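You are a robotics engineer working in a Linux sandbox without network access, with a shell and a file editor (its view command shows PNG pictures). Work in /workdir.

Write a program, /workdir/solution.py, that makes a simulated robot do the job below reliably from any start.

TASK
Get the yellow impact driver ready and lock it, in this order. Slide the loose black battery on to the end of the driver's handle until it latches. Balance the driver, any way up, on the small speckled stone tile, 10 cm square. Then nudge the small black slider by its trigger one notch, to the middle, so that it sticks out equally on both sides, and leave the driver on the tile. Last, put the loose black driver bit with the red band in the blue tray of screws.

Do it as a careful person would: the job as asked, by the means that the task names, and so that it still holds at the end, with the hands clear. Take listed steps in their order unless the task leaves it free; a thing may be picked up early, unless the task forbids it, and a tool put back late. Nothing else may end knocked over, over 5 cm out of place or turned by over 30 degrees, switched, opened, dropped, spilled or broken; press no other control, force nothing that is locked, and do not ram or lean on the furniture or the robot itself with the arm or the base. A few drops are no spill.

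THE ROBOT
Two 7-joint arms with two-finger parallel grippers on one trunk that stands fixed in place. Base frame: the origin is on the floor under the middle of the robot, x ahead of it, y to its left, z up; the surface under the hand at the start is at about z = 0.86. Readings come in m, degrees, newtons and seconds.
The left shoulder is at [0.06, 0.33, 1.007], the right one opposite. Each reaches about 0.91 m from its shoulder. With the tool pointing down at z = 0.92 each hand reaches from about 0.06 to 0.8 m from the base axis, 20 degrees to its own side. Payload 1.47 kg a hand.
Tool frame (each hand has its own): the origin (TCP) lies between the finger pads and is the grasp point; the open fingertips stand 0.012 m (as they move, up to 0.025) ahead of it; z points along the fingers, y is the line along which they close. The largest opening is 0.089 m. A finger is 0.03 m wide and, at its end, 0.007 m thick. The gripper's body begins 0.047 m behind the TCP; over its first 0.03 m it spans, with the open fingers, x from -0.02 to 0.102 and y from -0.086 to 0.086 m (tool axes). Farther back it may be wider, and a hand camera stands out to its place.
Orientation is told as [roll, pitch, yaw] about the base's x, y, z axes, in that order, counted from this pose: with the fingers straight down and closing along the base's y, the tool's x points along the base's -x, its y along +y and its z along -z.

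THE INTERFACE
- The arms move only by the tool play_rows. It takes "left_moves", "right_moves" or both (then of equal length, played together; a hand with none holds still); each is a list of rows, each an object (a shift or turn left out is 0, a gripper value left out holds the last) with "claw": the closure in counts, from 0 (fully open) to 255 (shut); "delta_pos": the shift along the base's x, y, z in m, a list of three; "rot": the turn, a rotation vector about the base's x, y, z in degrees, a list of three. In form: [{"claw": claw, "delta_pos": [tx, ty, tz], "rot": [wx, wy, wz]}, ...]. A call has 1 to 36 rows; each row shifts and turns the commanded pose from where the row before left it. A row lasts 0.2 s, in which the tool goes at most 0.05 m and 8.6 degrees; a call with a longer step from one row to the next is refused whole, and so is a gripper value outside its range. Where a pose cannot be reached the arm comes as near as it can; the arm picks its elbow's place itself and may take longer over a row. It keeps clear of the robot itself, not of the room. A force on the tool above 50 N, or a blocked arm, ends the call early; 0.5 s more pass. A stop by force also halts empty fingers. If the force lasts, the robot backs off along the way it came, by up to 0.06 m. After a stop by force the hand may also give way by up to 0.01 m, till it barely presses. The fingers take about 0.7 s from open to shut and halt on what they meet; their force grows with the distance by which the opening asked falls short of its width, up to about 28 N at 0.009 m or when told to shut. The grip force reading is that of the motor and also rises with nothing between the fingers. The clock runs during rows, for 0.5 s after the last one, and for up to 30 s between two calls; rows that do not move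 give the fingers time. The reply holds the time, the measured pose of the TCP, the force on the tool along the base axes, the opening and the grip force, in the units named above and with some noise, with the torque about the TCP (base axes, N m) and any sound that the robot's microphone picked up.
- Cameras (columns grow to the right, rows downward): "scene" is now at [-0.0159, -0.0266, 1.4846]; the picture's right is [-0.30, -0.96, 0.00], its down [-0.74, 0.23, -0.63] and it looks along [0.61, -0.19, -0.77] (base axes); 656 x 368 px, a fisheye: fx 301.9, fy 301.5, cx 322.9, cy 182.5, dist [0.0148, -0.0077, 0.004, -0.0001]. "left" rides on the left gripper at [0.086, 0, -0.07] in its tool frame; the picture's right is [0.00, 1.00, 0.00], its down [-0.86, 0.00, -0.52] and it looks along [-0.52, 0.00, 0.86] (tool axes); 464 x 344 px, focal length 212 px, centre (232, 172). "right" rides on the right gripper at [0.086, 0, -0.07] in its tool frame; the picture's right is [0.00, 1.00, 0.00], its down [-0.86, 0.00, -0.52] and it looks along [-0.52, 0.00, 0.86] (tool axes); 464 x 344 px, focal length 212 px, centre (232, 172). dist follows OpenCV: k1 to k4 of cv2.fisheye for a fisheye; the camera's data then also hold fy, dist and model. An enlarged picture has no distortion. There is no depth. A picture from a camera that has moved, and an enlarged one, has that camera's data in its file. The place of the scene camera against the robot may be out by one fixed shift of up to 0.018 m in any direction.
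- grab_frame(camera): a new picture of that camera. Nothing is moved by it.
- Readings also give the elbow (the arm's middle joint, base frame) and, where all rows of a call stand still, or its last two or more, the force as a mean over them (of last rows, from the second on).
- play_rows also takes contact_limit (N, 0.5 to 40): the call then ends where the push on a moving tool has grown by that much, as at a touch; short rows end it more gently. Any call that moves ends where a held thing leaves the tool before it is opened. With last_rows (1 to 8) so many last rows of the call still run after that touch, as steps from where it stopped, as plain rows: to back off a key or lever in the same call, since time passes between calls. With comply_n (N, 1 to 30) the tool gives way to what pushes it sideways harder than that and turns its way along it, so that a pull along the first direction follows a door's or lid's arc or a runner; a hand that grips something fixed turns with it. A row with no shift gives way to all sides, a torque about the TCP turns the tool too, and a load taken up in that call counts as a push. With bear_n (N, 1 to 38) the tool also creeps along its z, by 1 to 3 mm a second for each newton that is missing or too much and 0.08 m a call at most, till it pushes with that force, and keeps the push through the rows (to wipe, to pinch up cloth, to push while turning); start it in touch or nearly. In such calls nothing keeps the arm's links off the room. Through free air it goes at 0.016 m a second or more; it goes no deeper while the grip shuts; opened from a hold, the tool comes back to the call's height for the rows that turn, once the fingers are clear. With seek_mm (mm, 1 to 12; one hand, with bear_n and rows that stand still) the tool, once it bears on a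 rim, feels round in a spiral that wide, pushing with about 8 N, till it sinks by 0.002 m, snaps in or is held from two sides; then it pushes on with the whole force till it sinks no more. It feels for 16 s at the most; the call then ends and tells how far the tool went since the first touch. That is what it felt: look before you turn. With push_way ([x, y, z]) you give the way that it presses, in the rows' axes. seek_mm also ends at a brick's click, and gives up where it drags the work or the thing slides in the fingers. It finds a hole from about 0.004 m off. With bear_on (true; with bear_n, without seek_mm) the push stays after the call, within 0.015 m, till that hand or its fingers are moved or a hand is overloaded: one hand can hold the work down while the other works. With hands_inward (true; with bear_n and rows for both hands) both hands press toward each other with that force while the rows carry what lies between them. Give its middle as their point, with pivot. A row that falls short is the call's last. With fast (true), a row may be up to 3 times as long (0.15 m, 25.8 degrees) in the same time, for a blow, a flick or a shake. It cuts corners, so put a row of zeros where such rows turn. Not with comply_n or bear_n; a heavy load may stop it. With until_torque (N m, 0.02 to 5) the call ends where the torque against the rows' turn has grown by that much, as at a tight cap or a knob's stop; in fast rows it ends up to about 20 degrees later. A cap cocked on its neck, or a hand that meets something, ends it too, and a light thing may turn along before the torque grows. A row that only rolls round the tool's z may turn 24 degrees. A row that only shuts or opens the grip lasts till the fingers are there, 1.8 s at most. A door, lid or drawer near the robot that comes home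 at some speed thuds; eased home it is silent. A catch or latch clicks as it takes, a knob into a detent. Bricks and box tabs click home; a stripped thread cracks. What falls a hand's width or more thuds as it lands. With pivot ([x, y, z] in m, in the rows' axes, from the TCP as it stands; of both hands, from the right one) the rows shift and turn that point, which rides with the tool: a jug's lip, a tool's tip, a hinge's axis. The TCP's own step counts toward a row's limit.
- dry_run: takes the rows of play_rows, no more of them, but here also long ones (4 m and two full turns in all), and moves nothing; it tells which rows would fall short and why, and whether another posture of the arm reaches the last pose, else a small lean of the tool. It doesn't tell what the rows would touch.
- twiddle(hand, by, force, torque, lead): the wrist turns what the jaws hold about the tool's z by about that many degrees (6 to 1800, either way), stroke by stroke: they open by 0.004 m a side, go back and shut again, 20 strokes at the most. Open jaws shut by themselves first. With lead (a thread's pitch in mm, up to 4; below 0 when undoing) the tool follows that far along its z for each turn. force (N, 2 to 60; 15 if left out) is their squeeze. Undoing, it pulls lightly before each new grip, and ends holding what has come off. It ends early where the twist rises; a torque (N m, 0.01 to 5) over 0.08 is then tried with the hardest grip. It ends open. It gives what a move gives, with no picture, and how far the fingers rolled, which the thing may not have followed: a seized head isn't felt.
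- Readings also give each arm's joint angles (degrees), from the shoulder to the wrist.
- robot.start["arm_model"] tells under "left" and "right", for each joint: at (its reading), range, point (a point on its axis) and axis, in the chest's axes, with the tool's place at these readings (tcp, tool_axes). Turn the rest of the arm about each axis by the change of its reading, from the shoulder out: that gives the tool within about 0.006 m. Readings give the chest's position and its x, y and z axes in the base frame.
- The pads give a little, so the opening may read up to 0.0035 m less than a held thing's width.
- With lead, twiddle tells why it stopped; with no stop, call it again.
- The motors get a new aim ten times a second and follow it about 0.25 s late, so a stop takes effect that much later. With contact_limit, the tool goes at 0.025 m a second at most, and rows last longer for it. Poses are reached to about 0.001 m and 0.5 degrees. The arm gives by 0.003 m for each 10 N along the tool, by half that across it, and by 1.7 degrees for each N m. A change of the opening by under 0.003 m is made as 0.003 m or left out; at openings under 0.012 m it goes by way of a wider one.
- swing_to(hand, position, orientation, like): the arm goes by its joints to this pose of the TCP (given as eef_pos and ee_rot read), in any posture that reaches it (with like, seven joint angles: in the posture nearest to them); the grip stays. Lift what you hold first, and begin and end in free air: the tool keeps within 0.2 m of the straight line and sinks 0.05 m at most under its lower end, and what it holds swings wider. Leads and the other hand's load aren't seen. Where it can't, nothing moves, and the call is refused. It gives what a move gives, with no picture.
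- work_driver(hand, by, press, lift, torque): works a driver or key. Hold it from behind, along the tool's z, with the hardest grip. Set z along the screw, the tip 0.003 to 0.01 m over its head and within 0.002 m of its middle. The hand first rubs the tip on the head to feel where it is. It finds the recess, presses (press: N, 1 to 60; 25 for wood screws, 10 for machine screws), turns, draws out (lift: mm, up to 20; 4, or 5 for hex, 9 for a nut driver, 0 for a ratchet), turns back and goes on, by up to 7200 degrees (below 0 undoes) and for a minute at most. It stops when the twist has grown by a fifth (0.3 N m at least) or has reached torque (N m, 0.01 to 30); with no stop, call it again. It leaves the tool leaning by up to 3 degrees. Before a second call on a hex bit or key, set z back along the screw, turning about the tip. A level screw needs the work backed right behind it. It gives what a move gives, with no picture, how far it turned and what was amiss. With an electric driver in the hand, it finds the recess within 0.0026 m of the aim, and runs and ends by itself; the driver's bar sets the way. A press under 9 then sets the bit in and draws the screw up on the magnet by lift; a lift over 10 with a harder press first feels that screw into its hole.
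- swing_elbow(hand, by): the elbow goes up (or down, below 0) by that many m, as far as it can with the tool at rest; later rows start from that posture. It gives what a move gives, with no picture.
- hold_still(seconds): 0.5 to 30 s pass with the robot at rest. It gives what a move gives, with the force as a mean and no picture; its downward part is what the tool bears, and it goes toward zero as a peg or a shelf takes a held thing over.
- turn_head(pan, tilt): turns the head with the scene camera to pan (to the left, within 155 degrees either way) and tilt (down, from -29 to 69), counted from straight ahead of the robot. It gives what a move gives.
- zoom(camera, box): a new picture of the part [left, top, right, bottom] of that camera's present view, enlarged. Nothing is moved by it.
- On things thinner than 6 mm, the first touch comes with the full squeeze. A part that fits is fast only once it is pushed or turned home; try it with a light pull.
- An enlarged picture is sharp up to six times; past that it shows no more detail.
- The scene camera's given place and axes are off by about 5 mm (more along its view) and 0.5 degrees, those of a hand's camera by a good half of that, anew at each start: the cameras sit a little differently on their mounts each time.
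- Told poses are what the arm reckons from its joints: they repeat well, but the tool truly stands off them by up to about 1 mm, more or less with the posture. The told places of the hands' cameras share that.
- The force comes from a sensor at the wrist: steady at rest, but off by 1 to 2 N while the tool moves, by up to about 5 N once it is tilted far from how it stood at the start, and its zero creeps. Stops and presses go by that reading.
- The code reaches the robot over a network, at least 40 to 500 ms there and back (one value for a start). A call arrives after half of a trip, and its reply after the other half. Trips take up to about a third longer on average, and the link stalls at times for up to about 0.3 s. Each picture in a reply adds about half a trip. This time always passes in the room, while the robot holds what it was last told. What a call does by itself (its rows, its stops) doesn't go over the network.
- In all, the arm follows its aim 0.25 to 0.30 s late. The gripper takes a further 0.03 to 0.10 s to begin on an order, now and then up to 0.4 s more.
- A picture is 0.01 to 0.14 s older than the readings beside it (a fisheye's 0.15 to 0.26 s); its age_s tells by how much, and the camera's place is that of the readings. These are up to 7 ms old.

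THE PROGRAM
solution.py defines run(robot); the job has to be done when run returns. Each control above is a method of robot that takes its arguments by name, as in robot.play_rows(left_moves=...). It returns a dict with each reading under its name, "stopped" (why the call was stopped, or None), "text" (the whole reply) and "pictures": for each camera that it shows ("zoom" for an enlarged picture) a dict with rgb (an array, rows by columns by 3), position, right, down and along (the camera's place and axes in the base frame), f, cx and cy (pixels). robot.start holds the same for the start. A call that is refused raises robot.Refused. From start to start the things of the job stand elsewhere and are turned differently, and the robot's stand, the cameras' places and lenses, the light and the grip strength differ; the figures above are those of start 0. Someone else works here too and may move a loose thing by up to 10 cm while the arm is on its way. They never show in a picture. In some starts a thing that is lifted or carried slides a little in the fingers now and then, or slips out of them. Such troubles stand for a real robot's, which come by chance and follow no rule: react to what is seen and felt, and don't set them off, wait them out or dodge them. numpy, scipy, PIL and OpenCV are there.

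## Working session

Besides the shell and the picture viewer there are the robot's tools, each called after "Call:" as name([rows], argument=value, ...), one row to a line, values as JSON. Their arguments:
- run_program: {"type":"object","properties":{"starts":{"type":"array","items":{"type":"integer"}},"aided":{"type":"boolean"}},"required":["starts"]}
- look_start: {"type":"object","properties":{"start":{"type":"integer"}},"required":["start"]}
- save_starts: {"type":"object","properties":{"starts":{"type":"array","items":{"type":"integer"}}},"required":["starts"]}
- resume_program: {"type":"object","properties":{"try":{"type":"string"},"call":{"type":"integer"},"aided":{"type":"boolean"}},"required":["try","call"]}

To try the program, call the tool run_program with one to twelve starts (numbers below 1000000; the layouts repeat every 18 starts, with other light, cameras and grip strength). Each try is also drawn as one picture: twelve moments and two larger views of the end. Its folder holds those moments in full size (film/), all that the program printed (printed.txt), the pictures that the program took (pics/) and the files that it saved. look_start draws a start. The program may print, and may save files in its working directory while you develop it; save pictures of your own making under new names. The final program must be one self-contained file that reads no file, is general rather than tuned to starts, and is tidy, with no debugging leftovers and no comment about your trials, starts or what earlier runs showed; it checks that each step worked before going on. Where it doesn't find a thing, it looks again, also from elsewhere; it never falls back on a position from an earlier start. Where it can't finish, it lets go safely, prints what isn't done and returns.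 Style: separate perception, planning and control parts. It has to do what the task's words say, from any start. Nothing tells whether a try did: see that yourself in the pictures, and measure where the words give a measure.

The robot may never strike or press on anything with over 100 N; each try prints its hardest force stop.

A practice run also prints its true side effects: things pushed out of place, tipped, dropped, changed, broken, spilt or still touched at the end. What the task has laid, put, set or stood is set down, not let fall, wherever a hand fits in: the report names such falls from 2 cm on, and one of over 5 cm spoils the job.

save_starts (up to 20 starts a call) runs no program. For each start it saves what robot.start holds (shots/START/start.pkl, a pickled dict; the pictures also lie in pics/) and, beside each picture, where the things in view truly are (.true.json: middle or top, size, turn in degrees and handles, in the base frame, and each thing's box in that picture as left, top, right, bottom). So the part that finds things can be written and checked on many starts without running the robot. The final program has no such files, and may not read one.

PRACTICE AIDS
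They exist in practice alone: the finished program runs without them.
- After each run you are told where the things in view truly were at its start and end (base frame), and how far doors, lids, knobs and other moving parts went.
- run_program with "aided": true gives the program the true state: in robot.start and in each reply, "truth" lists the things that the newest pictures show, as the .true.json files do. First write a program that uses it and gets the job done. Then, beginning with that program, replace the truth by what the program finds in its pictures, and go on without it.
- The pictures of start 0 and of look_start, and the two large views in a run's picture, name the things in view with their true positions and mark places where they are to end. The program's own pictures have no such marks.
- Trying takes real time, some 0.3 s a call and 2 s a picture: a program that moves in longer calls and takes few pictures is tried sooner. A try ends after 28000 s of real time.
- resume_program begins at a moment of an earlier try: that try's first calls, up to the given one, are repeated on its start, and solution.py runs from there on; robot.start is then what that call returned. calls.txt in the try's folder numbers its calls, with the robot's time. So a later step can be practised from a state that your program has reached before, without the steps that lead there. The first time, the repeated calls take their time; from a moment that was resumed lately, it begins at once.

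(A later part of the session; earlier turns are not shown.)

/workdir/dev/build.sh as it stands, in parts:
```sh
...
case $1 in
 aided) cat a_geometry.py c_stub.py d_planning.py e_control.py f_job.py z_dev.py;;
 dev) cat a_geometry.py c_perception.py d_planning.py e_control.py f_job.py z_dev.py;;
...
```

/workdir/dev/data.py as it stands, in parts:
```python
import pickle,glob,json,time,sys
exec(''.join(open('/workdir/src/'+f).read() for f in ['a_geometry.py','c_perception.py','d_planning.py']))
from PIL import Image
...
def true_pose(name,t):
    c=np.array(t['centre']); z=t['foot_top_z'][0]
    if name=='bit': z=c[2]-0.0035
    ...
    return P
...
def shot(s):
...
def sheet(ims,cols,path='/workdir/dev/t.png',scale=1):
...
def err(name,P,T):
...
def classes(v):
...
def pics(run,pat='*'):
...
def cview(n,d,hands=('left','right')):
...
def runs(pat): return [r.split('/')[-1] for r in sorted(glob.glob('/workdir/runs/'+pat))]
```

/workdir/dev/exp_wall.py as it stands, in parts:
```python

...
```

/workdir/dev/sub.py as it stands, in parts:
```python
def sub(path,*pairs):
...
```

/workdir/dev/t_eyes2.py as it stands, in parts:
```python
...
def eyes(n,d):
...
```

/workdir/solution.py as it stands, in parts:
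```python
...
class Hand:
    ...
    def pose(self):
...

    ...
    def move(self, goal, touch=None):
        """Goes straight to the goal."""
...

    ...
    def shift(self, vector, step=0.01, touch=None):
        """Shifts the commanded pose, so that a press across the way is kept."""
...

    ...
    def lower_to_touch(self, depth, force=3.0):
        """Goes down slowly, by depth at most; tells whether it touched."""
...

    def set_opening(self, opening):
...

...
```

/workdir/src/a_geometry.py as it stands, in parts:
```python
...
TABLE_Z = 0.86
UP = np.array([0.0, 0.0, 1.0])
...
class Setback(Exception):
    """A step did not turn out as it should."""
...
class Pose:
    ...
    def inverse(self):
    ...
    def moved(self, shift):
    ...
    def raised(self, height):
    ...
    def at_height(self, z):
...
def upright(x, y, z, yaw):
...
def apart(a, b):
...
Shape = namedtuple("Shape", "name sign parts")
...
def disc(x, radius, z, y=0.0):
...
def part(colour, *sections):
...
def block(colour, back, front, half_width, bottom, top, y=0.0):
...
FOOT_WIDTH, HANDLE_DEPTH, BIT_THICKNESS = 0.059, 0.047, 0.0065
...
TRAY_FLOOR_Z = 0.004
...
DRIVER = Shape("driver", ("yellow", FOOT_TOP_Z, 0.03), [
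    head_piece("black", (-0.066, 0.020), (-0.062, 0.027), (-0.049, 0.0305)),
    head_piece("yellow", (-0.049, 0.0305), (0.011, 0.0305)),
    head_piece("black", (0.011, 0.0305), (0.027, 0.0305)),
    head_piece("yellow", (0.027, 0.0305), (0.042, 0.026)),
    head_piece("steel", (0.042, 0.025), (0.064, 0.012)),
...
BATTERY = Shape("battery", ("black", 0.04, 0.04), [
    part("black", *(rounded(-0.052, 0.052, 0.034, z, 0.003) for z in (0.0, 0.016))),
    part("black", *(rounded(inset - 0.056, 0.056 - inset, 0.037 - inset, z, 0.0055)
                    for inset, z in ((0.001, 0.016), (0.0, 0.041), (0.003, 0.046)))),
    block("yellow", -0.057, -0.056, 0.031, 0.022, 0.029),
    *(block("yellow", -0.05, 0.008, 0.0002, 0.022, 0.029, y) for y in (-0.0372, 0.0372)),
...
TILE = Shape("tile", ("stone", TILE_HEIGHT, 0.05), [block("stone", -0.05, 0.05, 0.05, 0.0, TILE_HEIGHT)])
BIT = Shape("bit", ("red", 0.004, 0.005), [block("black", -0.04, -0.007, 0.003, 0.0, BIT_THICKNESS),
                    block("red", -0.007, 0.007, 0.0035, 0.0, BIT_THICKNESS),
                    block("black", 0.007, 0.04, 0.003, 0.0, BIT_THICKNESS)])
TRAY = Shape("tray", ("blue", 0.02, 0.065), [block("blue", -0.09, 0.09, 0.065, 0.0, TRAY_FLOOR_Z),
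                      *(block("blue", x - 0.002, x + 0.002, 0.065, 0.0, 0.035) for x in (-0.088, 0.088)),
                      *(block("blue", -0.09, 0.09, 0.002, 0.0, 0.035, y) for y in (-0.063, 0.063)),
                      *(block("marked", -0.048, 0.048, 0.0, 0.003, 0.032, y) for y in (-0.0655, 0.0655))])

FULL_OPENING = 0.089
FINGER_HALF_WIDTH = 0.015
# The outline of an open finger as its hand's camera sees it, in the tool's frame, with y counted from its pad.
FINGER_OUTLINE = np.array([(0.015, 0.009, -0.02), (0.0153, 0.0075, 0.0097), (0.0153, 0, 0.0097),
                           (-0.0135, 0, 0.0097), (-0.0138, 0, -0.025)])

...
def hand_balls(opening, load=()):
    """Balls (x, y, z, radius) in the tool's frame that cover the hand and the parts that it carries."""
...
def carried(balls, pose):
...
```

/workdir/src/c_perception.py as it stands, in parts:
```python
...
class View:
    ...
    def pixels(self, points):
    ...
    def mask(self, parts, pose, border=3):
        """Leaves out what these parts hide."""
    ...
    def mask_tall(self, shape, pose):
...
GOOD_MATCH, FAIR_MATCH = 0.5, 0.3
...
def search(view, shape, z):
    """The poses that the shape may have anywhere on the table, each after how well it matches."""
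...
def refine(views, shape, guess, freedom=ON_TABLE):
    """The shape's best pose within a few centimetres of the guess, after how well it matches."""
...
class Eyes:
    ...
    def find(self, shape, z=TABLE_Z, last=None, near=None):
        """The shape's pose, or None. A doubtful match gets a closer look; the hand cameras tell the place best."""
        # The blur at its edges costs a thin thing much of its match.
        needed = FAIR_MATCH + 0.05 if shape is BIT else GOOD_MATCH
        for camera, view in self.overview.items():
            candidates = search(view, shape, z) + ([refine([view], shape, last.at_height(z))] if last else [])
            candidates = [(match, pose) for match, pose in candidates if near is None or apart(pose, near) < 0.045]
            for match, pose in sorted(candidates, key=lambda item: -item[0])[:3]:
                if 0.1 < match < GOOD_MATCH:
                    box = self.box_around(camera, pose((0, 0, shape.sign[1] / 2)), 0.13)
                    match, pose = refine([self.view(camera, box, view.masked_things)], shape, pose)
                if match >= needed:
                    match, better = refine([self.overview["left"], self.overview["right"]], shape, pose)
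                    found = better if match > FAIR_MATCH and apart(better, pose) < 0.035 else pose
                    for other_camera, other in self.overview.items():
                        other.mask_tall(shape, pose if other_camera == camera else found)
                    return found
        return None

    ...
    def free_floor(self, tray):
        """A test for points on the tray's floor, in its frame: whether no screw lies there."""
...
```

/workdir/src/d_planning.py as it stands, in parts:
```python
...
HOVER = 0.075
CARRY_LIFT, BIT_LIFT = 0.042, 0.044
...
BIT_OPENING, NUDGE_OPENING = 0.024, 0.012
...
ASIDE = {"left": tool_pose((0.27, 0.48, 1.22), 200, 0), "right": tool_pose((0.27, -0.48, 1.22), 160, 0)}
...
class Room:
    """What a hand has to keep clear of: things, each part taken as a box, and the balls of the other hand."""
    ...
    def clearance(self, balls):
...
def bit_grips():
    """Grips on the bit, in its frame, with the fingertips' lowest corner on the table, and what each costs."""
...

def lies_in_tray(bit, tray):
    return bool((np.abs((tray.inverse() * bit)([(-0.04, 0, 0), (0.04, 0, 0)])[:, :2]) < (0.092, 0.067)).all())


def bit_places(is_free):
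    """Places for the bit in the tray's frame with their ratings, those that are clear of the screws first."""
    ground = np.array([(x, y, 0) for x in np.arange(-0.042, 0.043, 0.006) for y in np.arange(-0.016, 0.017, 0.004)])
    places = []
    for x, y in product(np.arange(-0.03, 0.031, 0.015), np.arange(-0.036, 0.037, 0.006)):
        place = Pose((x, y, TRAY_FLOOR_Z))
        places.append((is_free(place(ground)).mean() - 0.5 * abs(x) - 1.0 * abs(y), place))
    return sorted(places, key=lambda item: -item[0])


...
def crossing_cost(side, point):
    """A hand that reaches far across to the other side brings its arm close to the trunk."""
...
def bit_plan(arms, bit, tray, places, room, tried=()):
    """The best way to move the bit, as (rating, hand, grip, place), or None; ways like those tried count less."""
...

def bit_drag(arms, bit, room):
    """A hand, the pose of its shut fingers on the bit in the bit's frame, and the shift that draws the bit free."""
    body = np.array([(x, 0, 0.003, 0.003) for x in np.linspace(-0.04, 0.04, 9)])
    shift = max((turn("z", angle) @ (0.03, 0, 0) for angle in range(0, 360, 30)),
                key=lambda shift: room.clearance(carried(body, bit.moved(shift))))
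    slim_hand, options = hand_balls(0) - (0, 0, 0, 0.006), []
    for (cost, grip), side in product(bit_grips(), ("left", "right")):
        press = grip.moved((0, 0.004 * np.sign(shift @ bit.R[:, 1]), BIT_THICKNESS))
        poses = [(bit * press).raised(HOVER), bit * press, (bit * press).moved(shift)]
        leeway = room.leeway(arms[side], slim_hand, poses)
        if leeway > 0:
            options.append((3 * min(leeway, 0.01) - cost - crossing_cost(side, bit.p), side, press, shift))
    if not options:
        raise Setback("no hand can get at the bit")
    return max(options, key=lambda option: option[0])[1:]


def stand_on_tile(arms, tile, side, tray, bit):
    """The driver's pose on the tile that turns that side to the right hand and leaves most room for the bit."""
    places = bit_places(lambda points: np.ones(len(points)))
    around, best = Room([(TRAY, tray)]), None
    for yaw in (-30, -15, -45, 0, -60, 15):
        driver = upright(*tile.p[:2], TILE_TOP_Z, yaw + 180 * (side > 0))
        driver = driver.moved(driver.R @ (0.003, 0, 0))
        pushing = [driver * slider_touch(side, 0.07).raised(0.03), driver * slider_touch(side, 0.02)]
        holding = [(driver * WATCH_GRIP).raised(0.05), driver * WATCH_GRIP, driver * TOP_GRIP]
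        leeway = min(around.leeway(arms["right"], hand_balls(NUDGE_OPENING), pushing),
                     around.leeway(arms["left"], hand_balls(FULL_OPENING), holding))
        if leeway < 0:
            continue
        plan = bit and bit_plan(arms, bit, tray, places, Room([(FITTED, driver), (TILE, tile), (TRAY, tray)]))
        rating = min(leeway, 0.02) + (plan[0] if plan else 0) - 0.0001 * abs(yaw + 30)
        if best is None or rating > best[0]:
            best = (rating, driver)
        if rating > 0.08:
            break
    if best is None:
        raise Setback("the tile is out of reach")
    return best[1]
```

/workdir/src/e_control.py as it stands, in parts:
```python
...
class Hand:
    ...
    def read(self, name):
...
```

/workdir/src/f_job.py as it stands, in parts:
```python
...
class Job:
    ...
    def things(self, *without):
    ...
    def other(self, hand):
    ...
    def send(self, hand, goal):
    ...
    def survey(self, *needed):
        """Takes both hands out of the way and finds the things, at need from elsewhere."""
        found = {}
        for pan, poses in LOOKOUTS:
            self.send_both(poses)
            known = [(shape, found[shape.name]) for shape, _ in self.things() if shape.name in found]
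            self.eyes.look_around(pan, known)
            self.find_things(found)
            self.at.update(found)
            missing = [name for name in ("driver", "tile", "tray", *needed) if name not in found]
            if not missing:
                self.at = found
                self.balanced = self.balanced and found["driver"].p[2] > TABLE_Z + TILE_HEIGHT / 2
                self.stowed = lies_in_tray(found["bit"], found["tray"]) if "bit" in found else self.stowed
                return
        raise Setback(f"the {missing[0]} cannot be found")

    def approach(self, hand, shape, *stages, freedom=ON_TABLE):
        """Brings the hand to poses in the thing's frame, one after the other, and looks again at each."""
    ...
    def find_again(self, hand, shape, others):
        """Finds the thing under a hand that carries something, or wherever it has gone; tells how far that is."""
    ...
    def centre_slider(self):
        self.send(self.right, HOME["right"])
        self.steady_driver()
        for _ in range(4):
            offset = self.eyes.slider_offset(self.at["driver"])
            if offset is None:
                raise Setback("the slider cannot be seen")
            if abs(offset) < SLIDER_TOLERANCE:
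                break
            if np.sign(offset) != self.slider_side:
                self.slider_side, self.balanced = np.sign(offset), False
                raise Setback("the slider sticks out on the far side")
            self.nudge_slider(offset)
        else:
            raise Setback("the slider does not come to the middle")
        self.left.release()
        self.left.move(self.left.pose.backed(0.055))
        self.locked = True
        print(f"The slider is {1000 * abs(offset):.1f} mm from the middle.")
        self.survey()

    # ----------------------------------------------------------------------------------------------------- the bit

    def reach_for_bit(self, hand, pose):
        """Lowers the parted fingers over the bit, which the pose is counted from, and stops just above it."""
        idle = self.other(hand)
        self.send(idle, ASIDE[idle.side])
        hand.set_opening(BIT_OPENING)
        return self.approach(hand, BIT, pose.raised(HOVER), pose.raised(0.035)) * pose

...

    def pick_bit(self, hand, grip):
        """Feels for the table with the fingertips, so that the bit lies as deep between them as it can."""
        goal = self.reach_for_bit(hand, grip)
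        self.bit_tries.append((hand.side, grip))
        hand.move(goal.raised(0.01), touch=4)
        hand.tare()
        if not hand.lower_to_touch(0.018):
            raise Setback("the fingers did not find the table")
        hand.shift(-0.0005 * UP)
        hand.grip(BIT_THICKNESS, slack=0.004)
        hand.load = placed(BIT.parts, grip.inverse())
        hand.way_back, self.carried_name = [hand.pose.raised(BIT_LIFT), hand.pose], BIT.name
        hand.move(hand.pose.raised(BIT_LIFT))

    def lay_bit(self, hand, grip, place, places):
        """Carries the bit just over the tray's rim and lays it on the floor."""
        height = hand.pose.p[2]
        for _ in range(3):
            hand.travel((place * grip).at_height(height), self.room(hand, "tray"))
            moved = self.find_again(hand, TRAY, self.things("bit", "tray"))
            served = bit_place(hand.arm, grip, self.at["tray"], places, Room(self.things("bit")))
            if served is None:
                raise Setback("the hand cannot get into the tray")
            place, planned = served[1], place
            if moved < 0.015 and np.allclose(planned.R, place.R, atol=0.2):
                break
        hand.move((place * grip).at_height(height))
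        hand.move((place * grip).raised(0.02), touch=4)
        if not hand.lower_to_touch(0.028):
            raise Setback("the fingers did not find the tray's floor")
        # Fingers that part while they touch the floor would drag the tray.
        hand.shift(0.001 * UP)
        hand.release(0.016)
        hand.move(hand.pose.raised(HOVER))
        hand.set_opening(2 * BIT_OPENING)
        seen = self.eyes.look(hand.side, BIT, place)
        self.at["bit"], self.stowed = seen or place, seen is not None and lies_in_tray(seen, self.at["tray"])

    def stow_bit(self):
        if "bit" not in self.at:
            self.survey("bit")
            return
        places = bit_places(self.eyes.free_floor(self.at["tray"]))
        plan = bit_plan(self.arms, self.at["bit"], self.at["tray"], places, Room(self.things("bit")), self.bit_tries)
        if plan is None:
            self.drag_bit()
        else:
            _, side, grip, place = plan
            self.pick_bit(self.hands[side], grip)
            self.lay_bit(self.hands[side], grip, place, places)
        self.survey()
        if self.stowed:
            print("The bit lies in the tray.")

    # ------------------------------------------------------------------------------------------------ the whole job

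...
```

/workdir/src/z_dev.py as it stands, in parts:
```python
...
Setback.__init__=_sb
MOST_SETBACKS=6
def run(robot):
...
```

View /workdir/dev/t.png

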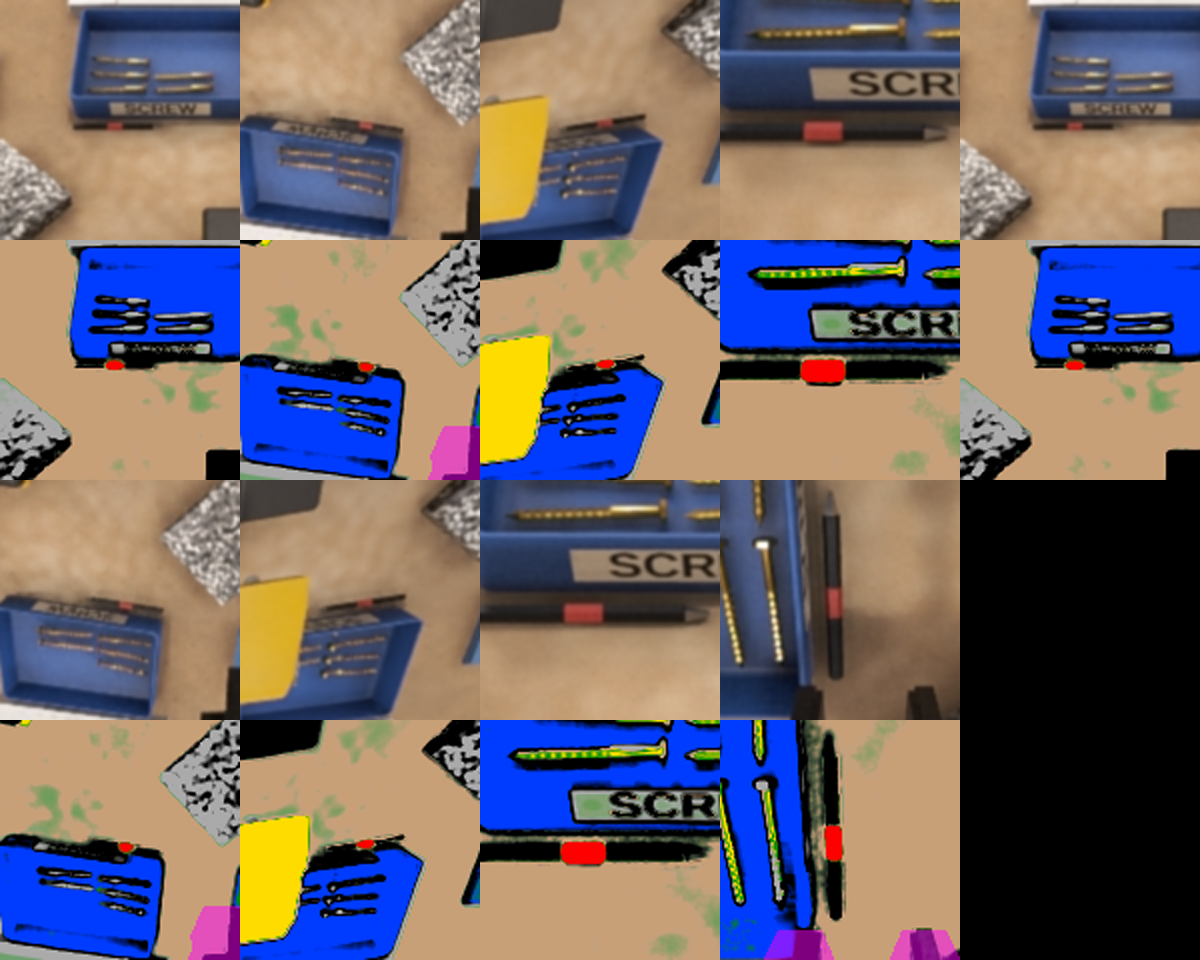

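```bash
cd /workdir; for r in 7 0 5; do sed -n '/drag_bit/,/survey/p' runs/028_start$r/log.txt | grep -v "==" | cut -c1-125| head -11; echo; done; grep -E "see#|!!" runs/028_start5/log.txt | sed -n '21,36p'
```

```text
  86.3 r p p[0.2714,-0.478,1.2201] F[-0.2,0.2,0.1] M[-0.02,-0.02,0.0] w0.0888  
  87.6 l p p[0.3282,0.2093,1.2194] F[-0.2,0.1,-0.3] M[-0.02,-0.02,0.0] w0.0240  
  95.3 l p p[0.497,0.0938,0.9652] F[-0.6,0.1,0.2] M[-0.01,-0.09,0.0] w0.0240  
  96.2 l p p[0.4977,0.0942,0.9663] F[-0.2,0.0,0.0] M[-0.02,-0.03,0.0] w0.0240  
  see#13 look left bit   -> [0.4992,0.0956,0.86]/90.0 [0.75]
  97.3 l p p[0.4956,0.0951,0.9279] F[-0.1,0.2,0.3] M[-0.05,-0.02,-0.01] w0.0240  
  see#14 look left bit   -> [0.4989,0.0952,0.86]/89.0 [0.69]
  98.5 l p p[0.4943,0.0962,0.926] F[-0.5,-0.2,-0.1] M[0.01,-0.07,0.0] w0.0240  
  99.8 l p p[0.4943,0.0958,0.9258] F[-0.3,-0.1,-0.4] M[0.01,-0.05,0.0] w0.0000  
 102.8 l p p[0.495,0.0958,0.9114] F[-0.7,0.4,0.5] M[-0.04,-0.08,0.0] w0.0000  stopped in row 12 (left hand): TOUCH; the com
 103.9 l p p[0.4941,0.096,0.9617] F[-0.1,0.0,-0.4] M[-0.01,-0.03,0.0] w0.0000  

  78.5 r p p[0.2697,-0.4808,1.2205] F[0.0,0.4,-0.1] M[-0.05,-0.01,0.0] w0.0889  
  79.5 l p p[0.3297,0.2108,1.2198] F[0.2,-0.4,-0.1] M[0.07,0.02,0.01] w0.0240  
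  87.2 l p p[0.5511,0.0453,0.9658] F[-0.3,-0.4,0.5] M[0.06,-0.05,0.0] w0.0240  
  88.0 l p p[0.5495,0.0446,0.9661] F[-0.1,-0.5,0.1] M[0.08,0.0,0.01] w0.0240  
  see#13 look left bit   -> [0.5485,0.0457,0.86]/88.7 [0.73]
  89.1 l p p[0.5451,0.0456,0.9283] F[0.1,0.0,0.5] M[0.0,0.02,0.01] w0.0240  
  see#14 look left bit   -> [0.5486,0.0465,0.86]/89.0 [0.68]
  90.2 l p p[0.5434,0.0471,0.925] F[0.4,-0.1,-0.3] M[0.02,0.06,0.01] w0.0240  
  91.5 l p p[0.5437,0.0472,0.9251] F[0.2,-0.2,0.0] M[0.01,0.03,0.0] w0.0000  
  97.2 l p p[0.5441,0.0464,0.8909] F[-0.1,-0.2,0.2] M[0.04,-0.03,0.01] w0.0000  stopped in row 25 (left hand): TOUCH; the com
  98.0 l p p[0.5443,0.0464,0.8908] F[-0.3,-0.2,2.1] M[0.04,-0.01,0.0] w0.0000  

  85.4 r p p[0.2699,-0.4806,1.22] F[0.2,0.5,0.2] M[-0.05,0.02,0.0] w0.0888  
  86.7 l p p[0.3319,0.2088,1.2196] F[-0.3,-0.1,0.0] M[0.01,-0.03,0.0] w0.0241  
  89.8 l p p[0.483,0.1012,0.9668] F[-0.1,-0.1,0.4] M[0.0,-0.01,0.0] w0.0241  
  see#15 look left bit   -> [0.4969,0.0959,0.86]/-89.2 [0.62]
  91.3 l p p[0.4928,0.0959,0.9258] F[0.0,-0.5,-0.2] M[0.07,0.0,0.01] w0.0241  
  see#16 look left bit   -> [0.4966,0.0959,0.86]/-89.6 [0.59]
  92.7 l p p[0.4925,0.0959,0.9258] F[-0.2,-0.5,-0.1] M[0.07,-0.03,0.0] w0.0000  
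  98.5 l p p[0.493,0.0956,0.8906] F[0.2,-0.4,0.6] M[0.06,0.03,0.0] w0.0000  stopped in row 26 (left hand): TOUCH; the com
  99.4 l p p[0.4932,0.0955,0.8905] F[0.0,-0.2,2.6] M[0.05,-0.01,-0.01] w0.0000  
 101.7 l p p[0.467,0.0805,0.8898] F[0.1,-0.2,0.4] M[0.04,0.03,0.0] w0.0000  
 102.8 l p p[0.4665,0.0807,0.939] F[-0.2,0.0,-0.1] M[-0.01,-0.03,0.01] w0.0000  

  see#19 find driver -> [0.4191,-0.099,0.86]/179.4 [0.84]
  see#19 find battery -> [0.3128,-0.0277,0.86]/178.9 [0.77]
  see#19 find tile -> [0.3996,0.2017,0.86]/-40.8 [0.3]
  see#19 find tray -> [0.5754,0.051,0.86]/89.1 [0.69]
  see#20 find bit -> None [-0.03]
  see#23 find driver -> [0.4191,-0.099,0.86]/179.5 [0.83]
  see#23 find battery -> [0.313,-0.0276,0.86]/179.6 [0.78]
  see#23 find tile -> [0.3991,0.2027,0.86]/-41.5 [0.34]
  see#23 find tray -> [0.5755,0.0502,0.86]/89.5 [0.68]
  see#23 find bit None -> None [-0.04]
  see#26 find bit None -> None [-0.02]
  see#30 find bit None -> None [-0.02]
!! the bit cannot be found
  see#33 find driver -> [0.4188,-0.0987,0.86]/179.4 [0.82]
  see#33 find battery -> [0.313,-0.0274,0.86]/179.7 [0.79]
  see#33 find tile -> [0.3991,0.2034,0.86]/48.6 [0.33]
```

```bash
cd /workdir; cat > dev/t_w.py <<'EOF'
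exec(open('/workdir/dev/data.py').read())
ims=[]
for n,d in list(pics('028_start5'))[16:24]:
    v=cview(n,d); v.mask(DRIVER.parts,upright(0.4195,-0.1,0.86,180),1); v.mask(BATTERY.parts,upright(0.314,-0.03,0.86,180),1)
    print(n,[(round(float(m),2),P.p[:2].round(3).tolist(),round(P.yaw)) for m,P in search(v,BIT,TABLE_Z)])
    m,P=refine([v],BIT,upright(0.491,0.095,0.86,90))
    u=v.pixels(np.array((0.491,0.095,0.863))).astype(int); u=np.clip(u,40,v.size-40)
    c=lambda im:cv2.resize(np.clip(im,0,255)[u[1]-40:u[1]+40,u[0]-40:u[0]+40],None,fx=3,fy=3,interpolation=cv2.INTER_NEAREST)
    ims.append(np.vstack([c(v.rgb),c(classes(v))]))
sheet(ims,4)
EOF
python dev/t_w.py
```

```text
028_start5/p017_look_around_scene [(0.19, [0.484, 0.098], -90), (0.27, [0.259, -0.021], 90)]
028_start5/p018_look_around_left [(-0.1, [0.492, 0.094], 91), (-1.0, [0.296, -0.046], -162)]
028_start5/p019_look_around_right [(-0.03, [0.494, 0.098], 92)]
028_start5/p020_find_scene [(0.28, [0.483, 0.1], 90), (0.35, [0.258, -0.022], 88)]
028_start5/p021_look_around_scene [(0.1, [0.483, 0.098], -87), (0.28, [0.259, -0.021], -91)]
028_start5/p022_look_around_left [(-0.07, [0.493, 0.094], -90), (-1.0, [0.269, -0.055], 113)]
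028_start5/p023_look_around_right [(-0.04, [0.494, 0.098], -88)]
028_start5/p024_look_around_scene [(0.09, [0.484, 0.097], -88), (-1.0, [0.267, -0.033], -75)]
```

View /workdir/dev/t.png

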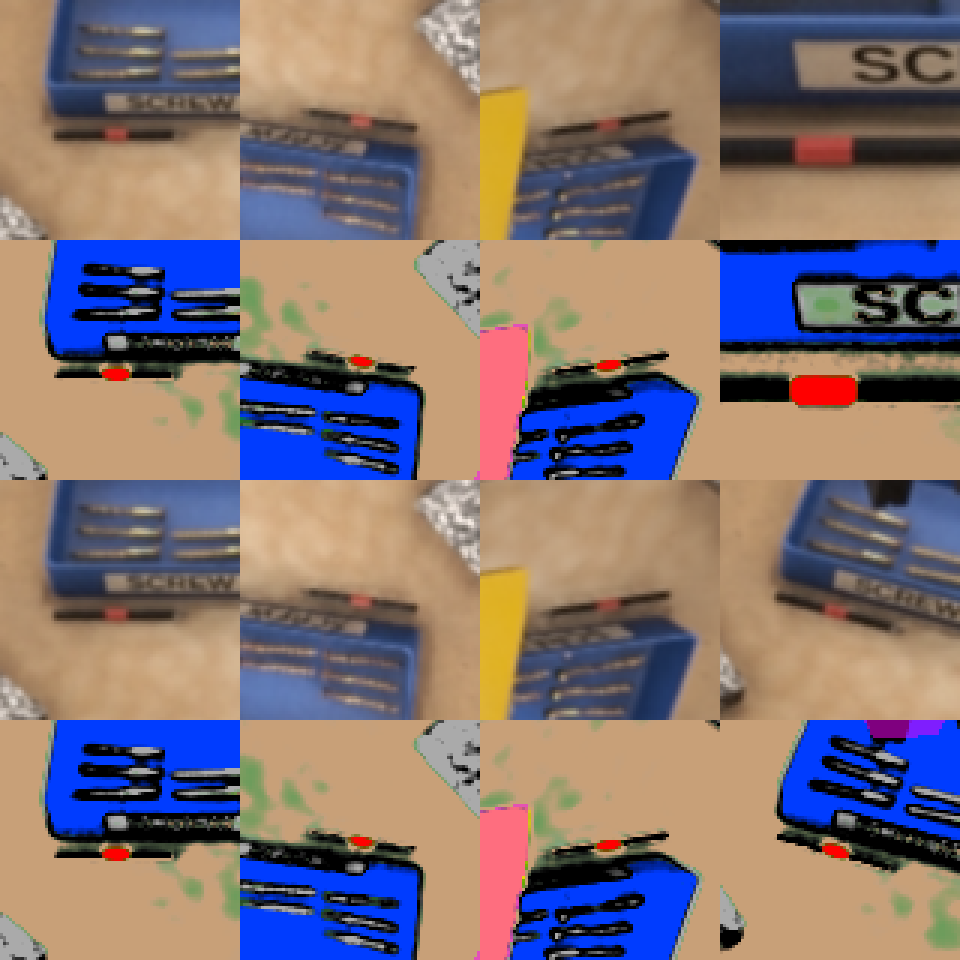

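```bash
cd /workdir; cat > dev/t_w2.py <<'EOF'
exec(open('/workdir/dev/data.py').read())
def rod(c,a,b,r): return part(c,disc(a,r,0.0035),disc(b,r,0.0035))
M={'old':BIT}
for r in(0.0031,0.0026): M[r]=Shape('bit',BIT.sign,[rod('black',-0.038,-0.007,r),rod('red',-0.007,0.007,r+0.0003),rod('black',0.007,0.038,r)])
res={k:[] for k in M}
for r in runs('02[23567]*')+['028_start5','028_start0']:
    s=int(r.split('start')[1]); st,T=shot(s%18); g=true_pose('bit',T['bit']).at_height(TABLE_Z)
    sel=list(pics(r,'look_around_*'))[:3]
    if r=='028_start5': g=upright(0.491,0.095,0.86,90); sel=[p for p in pics(r,'look_around_*') if p[0].split('/p')[1][:3] in('017','018','019')]
    if r=='028_start0': g=upright(0.545,0.047,0.86,90); sel=list(pics(r,'look_around_*'))[-3:]
    V=[cview(n,d) for n,d in sel]
    for k,S in M.items():
        o=[]
        for v in V:
            m,P=refine([v],S,g); o+=[m,np.linalg.norm(err('bit',P,g)[:2])]
        res[k].append(o)
for k in M:
    a=np.array(res[k]); print(k,'scene',np.sort(a[:,0]).round(2)[[0,1,2,3,5,10,17,-1]],'hands',np.sort(a[:,[2,4]].max(1)).round(2)[[0,1,2,3,5,10,17,-1]],a[-2:].round(2))
    h=np.vstack([a[:,2:4],a[:,4:6]]); print([(t,int((h[:,0]>t).sum()),h[h[:,0]>t,1].max().round(1)) for t in(-0.2,0,0.1,0.2,0.3)])
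EOF
time python dev/t_w2.py
```

```text
old scene [0.11 0.12 0.18 0.19 0.4  0.48 0.54 0.69] hands [-0.03  0.15  0.17  0.22  0.25  0.36  0.44  0.67] [[ 0.11  8.23 -0.09  2.51 -0.03  4.54]
 [ 0.44 12.56  0.26  5.99  0.24  4.67]]
[(-0.2, 56, np.float64(7.5)), (0, 49, np.float64(6.8)), (0.1, 48, np.float64(6.8)), (0.2, 46, np.float64(6.8)), (0.3, 35, np.float64(6.8))]
0.0031 scene [0.3  0.32 0.33 0.41 0.55 0.63 0.72 0.86] hands [0.17 0.29 0.36 0.46 0.5  0.54 0.61 0.86] [[ 0.41  9.37  0.12  0.99  0.17  3.95]
 [ 0.55 13.52  0.36  5.52  0.36  5.37]]
[(-0.2, 56, np.float64(6.7)), (0, 56, np.float64(6.7)), (0.1, 55, np.float64(6.7)), (0.2, 52, np.float64(6.7)), (0.3, 48, np.float64(6.7))]
0.0026 scene [0.37 0.43 0.44 0.45 0.67 0.73 0.8  0.87] hands [0.2  0.36 0.43 0.6  0.63 0.65 0.74 0.9 ] [[ 0.45 10.39  0.12  1.57  0.2   3.47]
 [ 0.57 12.48  0.36  5.47  0.34  4.36]]
[(-0.2, 56, np.float64(5.7)), (0, 56, np.float64(5.7)), (0.1, 56, np.float64(5.7)), (0.2, 53, np.float64(5.7)), (0.3, 52, np.float64(5.7))]
real	0m26.823s
user	0m26.526s
sys	0m0.502s
```

```bash
cd /workdir; cat > /tmp/e.py <<'EOF'
exec(open('/workdir/dev/sub.py').read())
s=open('/workdir/src/a_geometry.py').read()
a=s.index('BIT = Shape('); b=s.index('FULL_OPENING = ')
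s=s[:a]+'''BIT = Shape("bit", ("red", 0.004, 0.005), [
    part(colour, disc(back, radius, BIT_THICKNESS / 2), disc(front, radius, BIT_THICKNESS / 2))
    for colour, back, front, radius in (("black", -0.039, -0.007, 0.0028), ("red", -0.007, 0.007, 0.0032),
                                        ("black", 0.007, 0.039, 0.0028))
])
TRAY = Shape("tray", ("blue", 0.02, 0.065), [
    block("blue", -0.09, 0.09, 0.065, 0.0, TRAY_FLOOR_Z),
    *(block("blue", x - 0.002, x + 0.002, 0.065, 0.0, 0.035) for x in (-0.088, 0.088)),
    *(block("blue", -0.09, 0.09, 0.002, 0.0, 0.035, y) for y in (-0.063, 0.063)),
    *(block("marked", -0.048, 0.048, 0.0, 0.003, 0.032, y) for y in (-0.0655, 0.0655)),
])

'''+s[b:]
open('/workdir/src/a_geometry.py','w').write(s)
sub('c_perception.py','better if match > FAIR_MATCH and','better if match > needed - 0.2 and')

s=open('/workdir/src/d_planning.py').read()
a=s.index('def lies_in_tray'); b=s.index('def bit_places')
s=s[:a]+'''def bit_balls(bit):
    return carried(np.array([(x, 0, 0.003, 0.003) for x in np.linspace(-0.037, 0.037, 9)]), bit)


def depth_in_tray(bit, tray):
    """How far all of the bit lies within the tray's outline; below zero if it does not."""
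    return ((0.09, 0.065) - np.abs(tray.inverse()(bit_balls(bit)[:, :3])[:, :2])).min()


'''+s[b:]
a=s.index('def bit_drag'); b=s.index('def stand_on_tile')
s=s[:a]+'''def hand_over_bit(arms, bit, room, shifts):
    """The hand and grip on the bit that leave most room when they are shifted by each of these."""
    options = []
    for (cost, grip), side in product(bit_grips(), ("left", "right")):
        leeway = room.leeway(arms[side], hand_balls(0), [(bit * grip).moved(shift) for shift in shifts])
        if leeway > 0:
            options.append((min(leeway, 0.01) - cost - crossing_cost(side, bit.p), side, grip))
    if not options:
        raise Setback("no hand can get at the bit")
    return max(options, key=lambda option: option[0])[1:]


def open_side(bit, room):
    """The direction across the bit in which there is more room."""
    return max((bit.R[:, 1], -bit.R[:, 1]), key=lambda way: room.clearance(bit_balls(bit.moved(0.03 * way))))


'''+s[b:]
open('/workdir/src/d_planning.py','w').write(s)

s=open('/workdir/src/f_job.py').read()
a=s.index('    def reach_for_bit'); b=s.index('    def pick_bit')
s=s[:a]+'''    def reach_for_bit(self, hand, grip):
        """Brings the parted fingers over the bit; gives the hand's pose for that grip."""
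        idle = self.other(hand)
        self.send(idle, ASIDE[idle.side])
        hand.set_opening(BIT_OPENING)
        return self.approach(hand, BIT, grip.raised(HOVER), grip.raised(BIT_LIFT)) * grip

    def inspect_bit(self):
        """Sees from close by how the bit lies to the things next to it."""
        side, grip = hand_over_bit(self.arms, self.at["bit"], Room(self.things("bit")), (HOVER * UP, BIT_LIFT * UP))
        self.reach_for_bit(self.hands[side], grip)
        if depth_in_tray(self.at["bit"], self.at["tray"]) > -0.08:
            self.find_again(self.hands[side], TRAY, self.things("bit", "tray"))
            self.stowed = depth_in_tray(self.at["bit"], self.at["tray"]) > 0.002

    def sweep_bit(self):
        """Reaches over the bit with shut fingers, as far as its neighbour allows, and sweeps it into the open."""
        room = Room(self.things("bit"))
        outward = open_side(self.at["bit"], room)
        beside = 0.014 * outward + 0.01 * UP
        side, grip = hand_over_bit(self.arms, self.at["bit"], room, (HOVER * UP, beside, 0.025 * outward))
        hand = self.hands[side]
        goal = self.reach_for_bit(hand, grip).moved(beside)
        hand.set_opening(0)
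        hand.move(goal.at_height(hand.pose.p[2]))
        hand.move(goal, touch=4)
        hand.shift(-0.026 * outward, step=0.002, touch=3)
        hand.lower_to_touch(0.015)
        hand.shift(0.001 * UP)
        hand.shift(0.03 * outward, step=0.003, touch=5)
        hand.move(hand.pose.raised(HOVER))

'''+s[b:]
open('/workdir/src/f_job.py','w').write(s)
sub('f_job.py','''        self.at["bit"], self.stowed = seen or place, seen is not None and lies_in_tray(seen, self.at["tray"])
''','''        self.at["bit"] = seen or place
        self.stowed = seen is not None and depth_in_tray(seen, self.at["tray"]) > 0.002
''','''                self.stowed = lies_in_tray(found["bit"], found["tray"]) if "bit" in found else self.stowed
''','''                depth = depth_in_tray(found["bit"], found["tray"]) if "bit" in found else 0
                self.stowed = depth > 0 if abs(depth) > 0.015 else self.stowed
''')
s=open('/workdir/src/f_job.py').read()
a=s.index('    def stow_bit'); b=s.index('        self.survey()\n        if self.stowed:')
s=s[:a]+'''    def stow_bit(self):
        if "bit" not in self.at:
            self.survey("bit")
            return
        places = bit_places(self.eyes.free_floor(self.at["tray"]))
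        if Room(self.things("bit")).clearance(bit_balls(self.at["bit"])) < 0.03:
            self.inspect_bit()
        if not self.stowed:
            room = Room(self.things("bit"))
            plan = bit_plan(self.arms, self.at["bit"], self.at["tray"], places, room, self.bit_tries)
            if plan is None:
                self.sweep_bit()
            else:
                _, side, grip, place = plan
                self.pick_bit(self.hands[side], grip)
                self.lay_bit(self.hands[side], grip, place, places)
'''+s[b:]
open('/workdir/src/f_job.py','w').write(s)
sub('z_dev.py',"drag_bit","sweep_bit inspect_bit")
EOF
python /tmp/e.py; cat > dev/t_w3.py <<'EOF'
exec(open('/workdir/dev/data.py').read())
bad=[]
for r in runs('02[3567]*'):
    s=int(r.split('start')[1]); st,T=shot(s%18); g=true_pose('bit',T['bit'])
    for n,d in list(pics(r,'look_around_*'))[:3]:
        v=cview(n,d)
        for S,k in((DRIVER,'driver'),(BATTERY,'battery')):
            m,P=refine([v],S,true_pose(k,T[k]).at_height(TABLE_Z)); v.mask_tall(S,P)
        bad+=[(round(float(m),2),n,P.p[:2].round(3).tolist()) for m,P in search(v,BIT,TABLE_Z) if apart(P,g)>0.03]
print(sorted(bad)[::-1][:6])
EOF
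python dev/t_w3.py; bash dev/build.sh dev; cat dev/exp_wall.py >> solution.py; sed -i 's/^MOST_SETBACKS=6/MOST_SETBACKS=3/' solution.py
```

```text
[(-1.0, '027_start38/p003_look_around_right', [0.473, 0.084])]
1660 solution.py
```

Call:
run_program(starts=[0,5,7])

```text
start 0: the program ran to its end; ended at 169 s after 105 calls; force stops 0; side effects: none; picture: runs/029_start0/film.png
truly, at the start (base frame, m): yellow impact driver middle [0.44, -0.15, 0.948], turned 180.0 degrees; black countertop sample middle [0.356, 0.093, 0.87], turned 111.0 degrees; yellow impact driver direction slider middle [0.469, -0.146, 0.918], slid to 0.004 (shut -0.004, open 0.004); driver bit middle [0.388, 0.194, 0.864], turned 13.0 degrees; screw tray middle [0.62, 0.0, 0.877], turned -90.0 degrees; yellow impact driver trigger middle [0.448, -0.15, 0.938], slid to -0.0 (shut 0.0, open 0.008); yellow impact driver battery middle [0.365, -0.08, 0.883], turned -180.0 degrees; caulking gun trigger middle [0.425, -0.354, 0.878], turned to -0.0 degrees (shut 0.0, open 20.0); caulking gun middle [0.413, -0.412, 0.881], turned 10.0 degrees; tack cloth middle [0.368, 0.347, 0.863], its own corners [[0.44, 0.436, 0.864], [0.283, 0.419, 0.863], [0.298, 0.262, 0.863], [0.454, 0.279, 0.864]], 100% lying open; cabinet screw middle [0.591, 0.049, 0.868], turned -88.0 degrees
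truly, at the end (base frame, m): yellow impact driver middle [0.44, -0.15, 0.948], turned 180.0 degrees; black countertop sample middle [0.356, 0.093, 0.87], turned 111.0 degrees; yellow impact driver direction slider middle [0.469, -0.146, 0.918], slid to 0.004 (shut -0.004, open 0.004); driver bit middle [0.639, -0.025, 0.867], turned -90.0 degrees; screw tray middle [0.62, 0.0, 0.877], turned -90.0 degrees; yellow impact driver trigger middle [0.448, -0.15, 0.938], slid to -0.0 (shut 0.0, open 0.008); caulking gun trigger middle [0.425, -0.354, 0.878], turned to -0.0 degrees (shut 0.0, open 20.0); yellow impact driver battery middle [0.365, -0.08, 0.883], turned -180.0 degrees; tack cloth middle [0.368, 0.347, 0.863], its own corners [[0.44, 0.436, 0.864], [0.283, 0.419, 0.863], [0.298, 0.262, 0.863], [0.454, 0.279, 0.864]], 100% lying open; caulking gun middle [0.413, -0.412, 0.881], turned 10.0 degrees; yellow impact driver battery release catch middle [0.306, -0.08, 0.873], slid to -0.0 (shut 0.0, open 0.003)
truly, parts that move: yellow impact driver direction slider slides from -4 (shut) to 4 (open) mm: 4 at the start, 4 to 4 on the way, 4 at the end; yellow impact driver trigger slides from 0 (shut) to 8 (open) mm: -0 at the start, -0 to -0 on the way, -0 at the end; caulking gun trigger turns from 0 (shut) to 20 (open) degrees: -0 at the start, -0 to -0 on the way, -0 at the end; yellow impact driver battery gauge button slides from 0 (shut) to 3 (open) mm: -0 at the start, -0 to -0 on the way, -0 at the end; yellow impact driver battery release catch slides from 0 (shut) to 3 (open) mm: -0 at the start, -0 to -0 on the way, -0 at the end
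gap 0.004
Setback: the bit is not where it was.
The bit lies in the tray.
The job is done.

start 5: the program crashed; ended at 32 s after 25 calls; force stops 0; side effects: none; picture: runs/029_start5/film.png
truly, at the start (base frame, m): yellow impact driver middle [0.39, -0.1, 0.948], turned 180.0 degrees; black countertop sample middle [0.398, 0.199, 0.87], turned 49.0 degrees; yellow impact driver direction slider middle [0.419, -0.096, 0.918], slid to 0.004 (shut -0.004, open 0.004); driver bit middle [0.26, 0.085, 0.864], turned 129.0 degrees; screw tray middle [0.57, 0.05, 0.877], turned -90.0 degrees; yellow impact driver trigger middle [0.398, -0.1, 0.938], slid to -0.0 (shut 0.0, open 0.008); caulking gun trigger middle [0.375, -0.304, 0.878], turned to -0.0 degrees (shut 0.0, open 20.0); yellow impact driver battery middle [0.315, -0.03, 0.883], turned 180.0 degrees; cabinet screw middle [0.541, 0.099, 0.868], turned -88.0 degrees; caulking gun middle [0.363, -0.363, 0.881], turned 10.0 degrees; cabinet screw middle [0.562, 0.097, 0.868], turned -94.0 degrees; cabinet screw middle [0.542, 0.029, 0.868], turned -85.0 degrees; cabinet screw middle [0.582, 0.097, 0.868], turned -96.0 degrees; cabinet screw middle [0.56, 0.029, 0.868], turned -88.0 degrees; tack cloth middle [0.318, 0.396, 0.863], its own corners [[0.39, 0.486, 0.864], [0.234, 0.469, 0.863], [0.248, 0.312, 0.863], [0.404, 0.329, 0.864]], 100% lying open
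truly, at the end (base frame, m): yellow impact driver middle [0.39, -0.1, 0.948], turned 180.0 degrees; black countertop sample middle [0.398, 0.199, 0.87], turned 49.0 degrees; yellow impact driver direction slider middle [0.419, -0.096, 0.918], slid to 0.004 (shut -0.004, open 0.004); driver bit middle [0.376, 0.098, 0.863], turned 179.0 degrees; screw tray middle [0.57, 0.05, 0.877], turned -90.0 degrees; cabinet screw middle [0.541, 0.099, 0.868], turned -88.0 degrees; cabinet screw middle [0.542, 0.029, 0.868], turned -85.0 degrees; yellow impact driver battery middle [0.315, -0.03, 0.883], turned 180.0 degrees; cabinet screw middle [0.562, 0.097, 0.868], turned -94.0 degrees; cabinet screw middle [0.56, 0.029, 0.868], turned -88.0 degrees; yellow impact driver trigger middle [0.398, -0.1, 0.938], slid to -0.0 (shut 0.0, open 0.008); cabinet screw middle [0.582, 0.097, 0.868], turned -96.0 degrees; yellow impact driver battery gauge button middle [0.256, -0.012, 0.892], slid to -0.0 (shut 0.0, open 0.003); yellow impact driver battery release catch middle [0.256, -0.03, 0.873], slid to -0.0 (shut 0.0, open 0.003); shipping label middle [0.688, 0.02, 0.88], turned -90.0 degrees; microfiber cloth middle [0.551, 0.33, 0.866], its own corners [[0.601, 0.431, 0.863], [0.598, 0.43, 0.869], [0.595, 0.231, 0.869], [0.599, 0.231, 0.863]], 52% lying open
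truly, parts that move: yellow impact driver direction slider slides from -4 (shut) to 4 (open) mm: 4 at the start, 4 to 4 on the way, 4 at the end; yellow impact driver trigger slides from 0 (shut) to 8 (open) mm: -0 at the start, -0 to -0 on the way, -0 at the end; caulking gun trigger turns from 0 (shut) to 20 (open) degrees: -0 at the start, -0 to -0 on the way, -0 at the end; yellow impact driver battery gauge button slides from 0 (shut) to 3 (open) mm: -0 at the start, -0 to -0 on the way, -0 at the end; yellow impact driver battery release catch slides from 0 (shut) to 3 (open) mm: -0 at the start, -0 to -0 on the way, -0 at the end
Traceback (most recent call last):
  File "solution.py", line 1667, in run
    h.travel((place*grip).at_height(h.pose.p[2]),J.room(h,'tray')); J.find_again(h,TRAY,J.things('bit','tray')); tray=J.at['tray']
    ~~~~~~~~^^^^^^^^^^^^^^^^^^^^^^^^^^^^^^^^^^^^^^^^^^^^^^^^^^^^^^
  File "solution.py", line 1053, in travel
    return self.follow(path, goal)
           ~~~~~~~~~~~^^^^^^^^^^^^
  File "solution.py", line 1033, in follow
    if self.play(self.rows_through(poses), touch)["stopped"]:
       ~~~~~~~~~^^^^^^^^^^^^^^^^^^^^^^^^^^^^^^^^^
  File "solution.py", line 1022, in play
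    raise Setback(f"the {self.side} hand was {reply['stopped']}")
<run_path>.Setback: the left hand was stopped in row 14 (left hand): the held thing left the tool; the commanded pose is now the measured one

start 7: the program ran to its end; ended at 188 s after 120 calls; force stops 0; side effects: none; picture: runs/029_start7/film.png
truly, at the start (base frame, m): yellow impact driver middle [0.39, -0.1, 0.948], turned 180.0 degrees; black countertop sample middle [0.395, 0.24, 0.87], turned -72.0 degrees; yellow impact driver direction slider middle [0.419, -0.096, 0.918], slid to 0.004 (shut -0.004, open 0.004); driver bit middle [0.259, 0.206, 0.864], turned 134.0 degrees; screw tray middle [0.57, 0.05, 0.877], turned -90.0 degrees; yellow impact driver trigger middle [0.398, -0.1, 0.938], slid to -0.0 (shut 0.0, open 0.008); yellow impact driver battery middle [0.315, -0.03, 0.883], turned -180.0 degrees; caulking gun trigger middle [0.375, -0.304, 0.878], turned to -0.0 degrees (shut 0.0, open 20.0); cabinet screw middle [0.541, 0.099, 0.868], turned -88.0 degrees; caulking gun middle [0.363, -0.362, 0.881], turned 10.0 degrees; cabinet screw middle [0.562, 0.097, 0.868], turned -94.0 degrees; cabinet screw middle [0.542, 0.029, 0.868], turned -85.0 degrees; cabinet screw middle [0.582, 0.097, 0.868], turned -96.0 degrees; cabinet screw middle [0.56, 0.03, 0.868], turned -88.0 degrees
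truly, at the end (base frame, m): yellow impact driver middle [0.39, -0.1, 0.948], turned 180.0 degrees; black countertop sample middle [0.395, 0.24, 0.87], turned -72.0 degrees; yellow impact driver direction slider middle [0.419, -0.096, 0.918], slid to 0.004 (shut -0.004, open 0.004); driver bit middle [0.602, 0.015, 0.867], turned 84.0 degrees; screw tray middle [0.586, 0.046, 0.877], turned -95.0 degrees; yellow impact driver trigger middle [0.398, -0.1, 0.938], slid to -0.0 (shut 0.0, open 0.008); caulking gun trigger middle [0.375, -0.304, 0.878], turned to -0.0 degrees (shut 0.0, open 20.0); caulking gun middle [0.363, -0.362, 0.881], turned 10.0 degrees; tack cloth middle [0.318, 0.397, 0.863], its own corners [[0.39, 0.486, 0.864], [0.233, 0.469, 0.863], [0.248, 0.312, 0.863], [0.404, 0.329, 0.864]], 100% lying open; yellow impact driver battery middle [0.315, -0.03, 0.883], turned -180.0 degrees; yellow impact driver battery release catch middle [0.256, -0.03, 0.873], slid to -0.0 (shut 0.0, open 0.003); microfiber cloth middle [0.551, 0.33, 0.866], its own corners [[0.601, 0.431, 0.863], [0.598, 0.43, 0.869], [0.595, 0.231, 0.869], [0.599, 0.231, 0.863]], 52% lying open; cabinet screw middle [0.56, 0.097, 0.868], turned -92.0 degrees; cabinet screw middle [0.581, 0.094, 0.868], turned -99.0 degrees
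truly, parts that move: yellow impact driver direction slider slides from -4 (shut) to 4 (open) mm: 4 at the start, 4 to 4 on the way, 4 at the end; yellow impact driver trigger slides from 0 (shut) to 8 (open) mm: -0 at the start, -0 to -0 on the way, -0 at the end; caulking gun trigger turns from 0 (shut) to 20 (open) degrees: -0 at the start, -0 to -0 on the way, -0 at the end; yellow impact driver battery gauge button slides from 0 (shut) to 3 (open) mm: -0 at the start, -0 to -0 on the way, -0 at the end; yellow impact driver battery release catch slides from 0 (shut) to 3 (open) mm: -0 at the start, -0 to -0 on the way, -0 at the end
gap 0.004
The bit lies in the tray.
The job is done.
```

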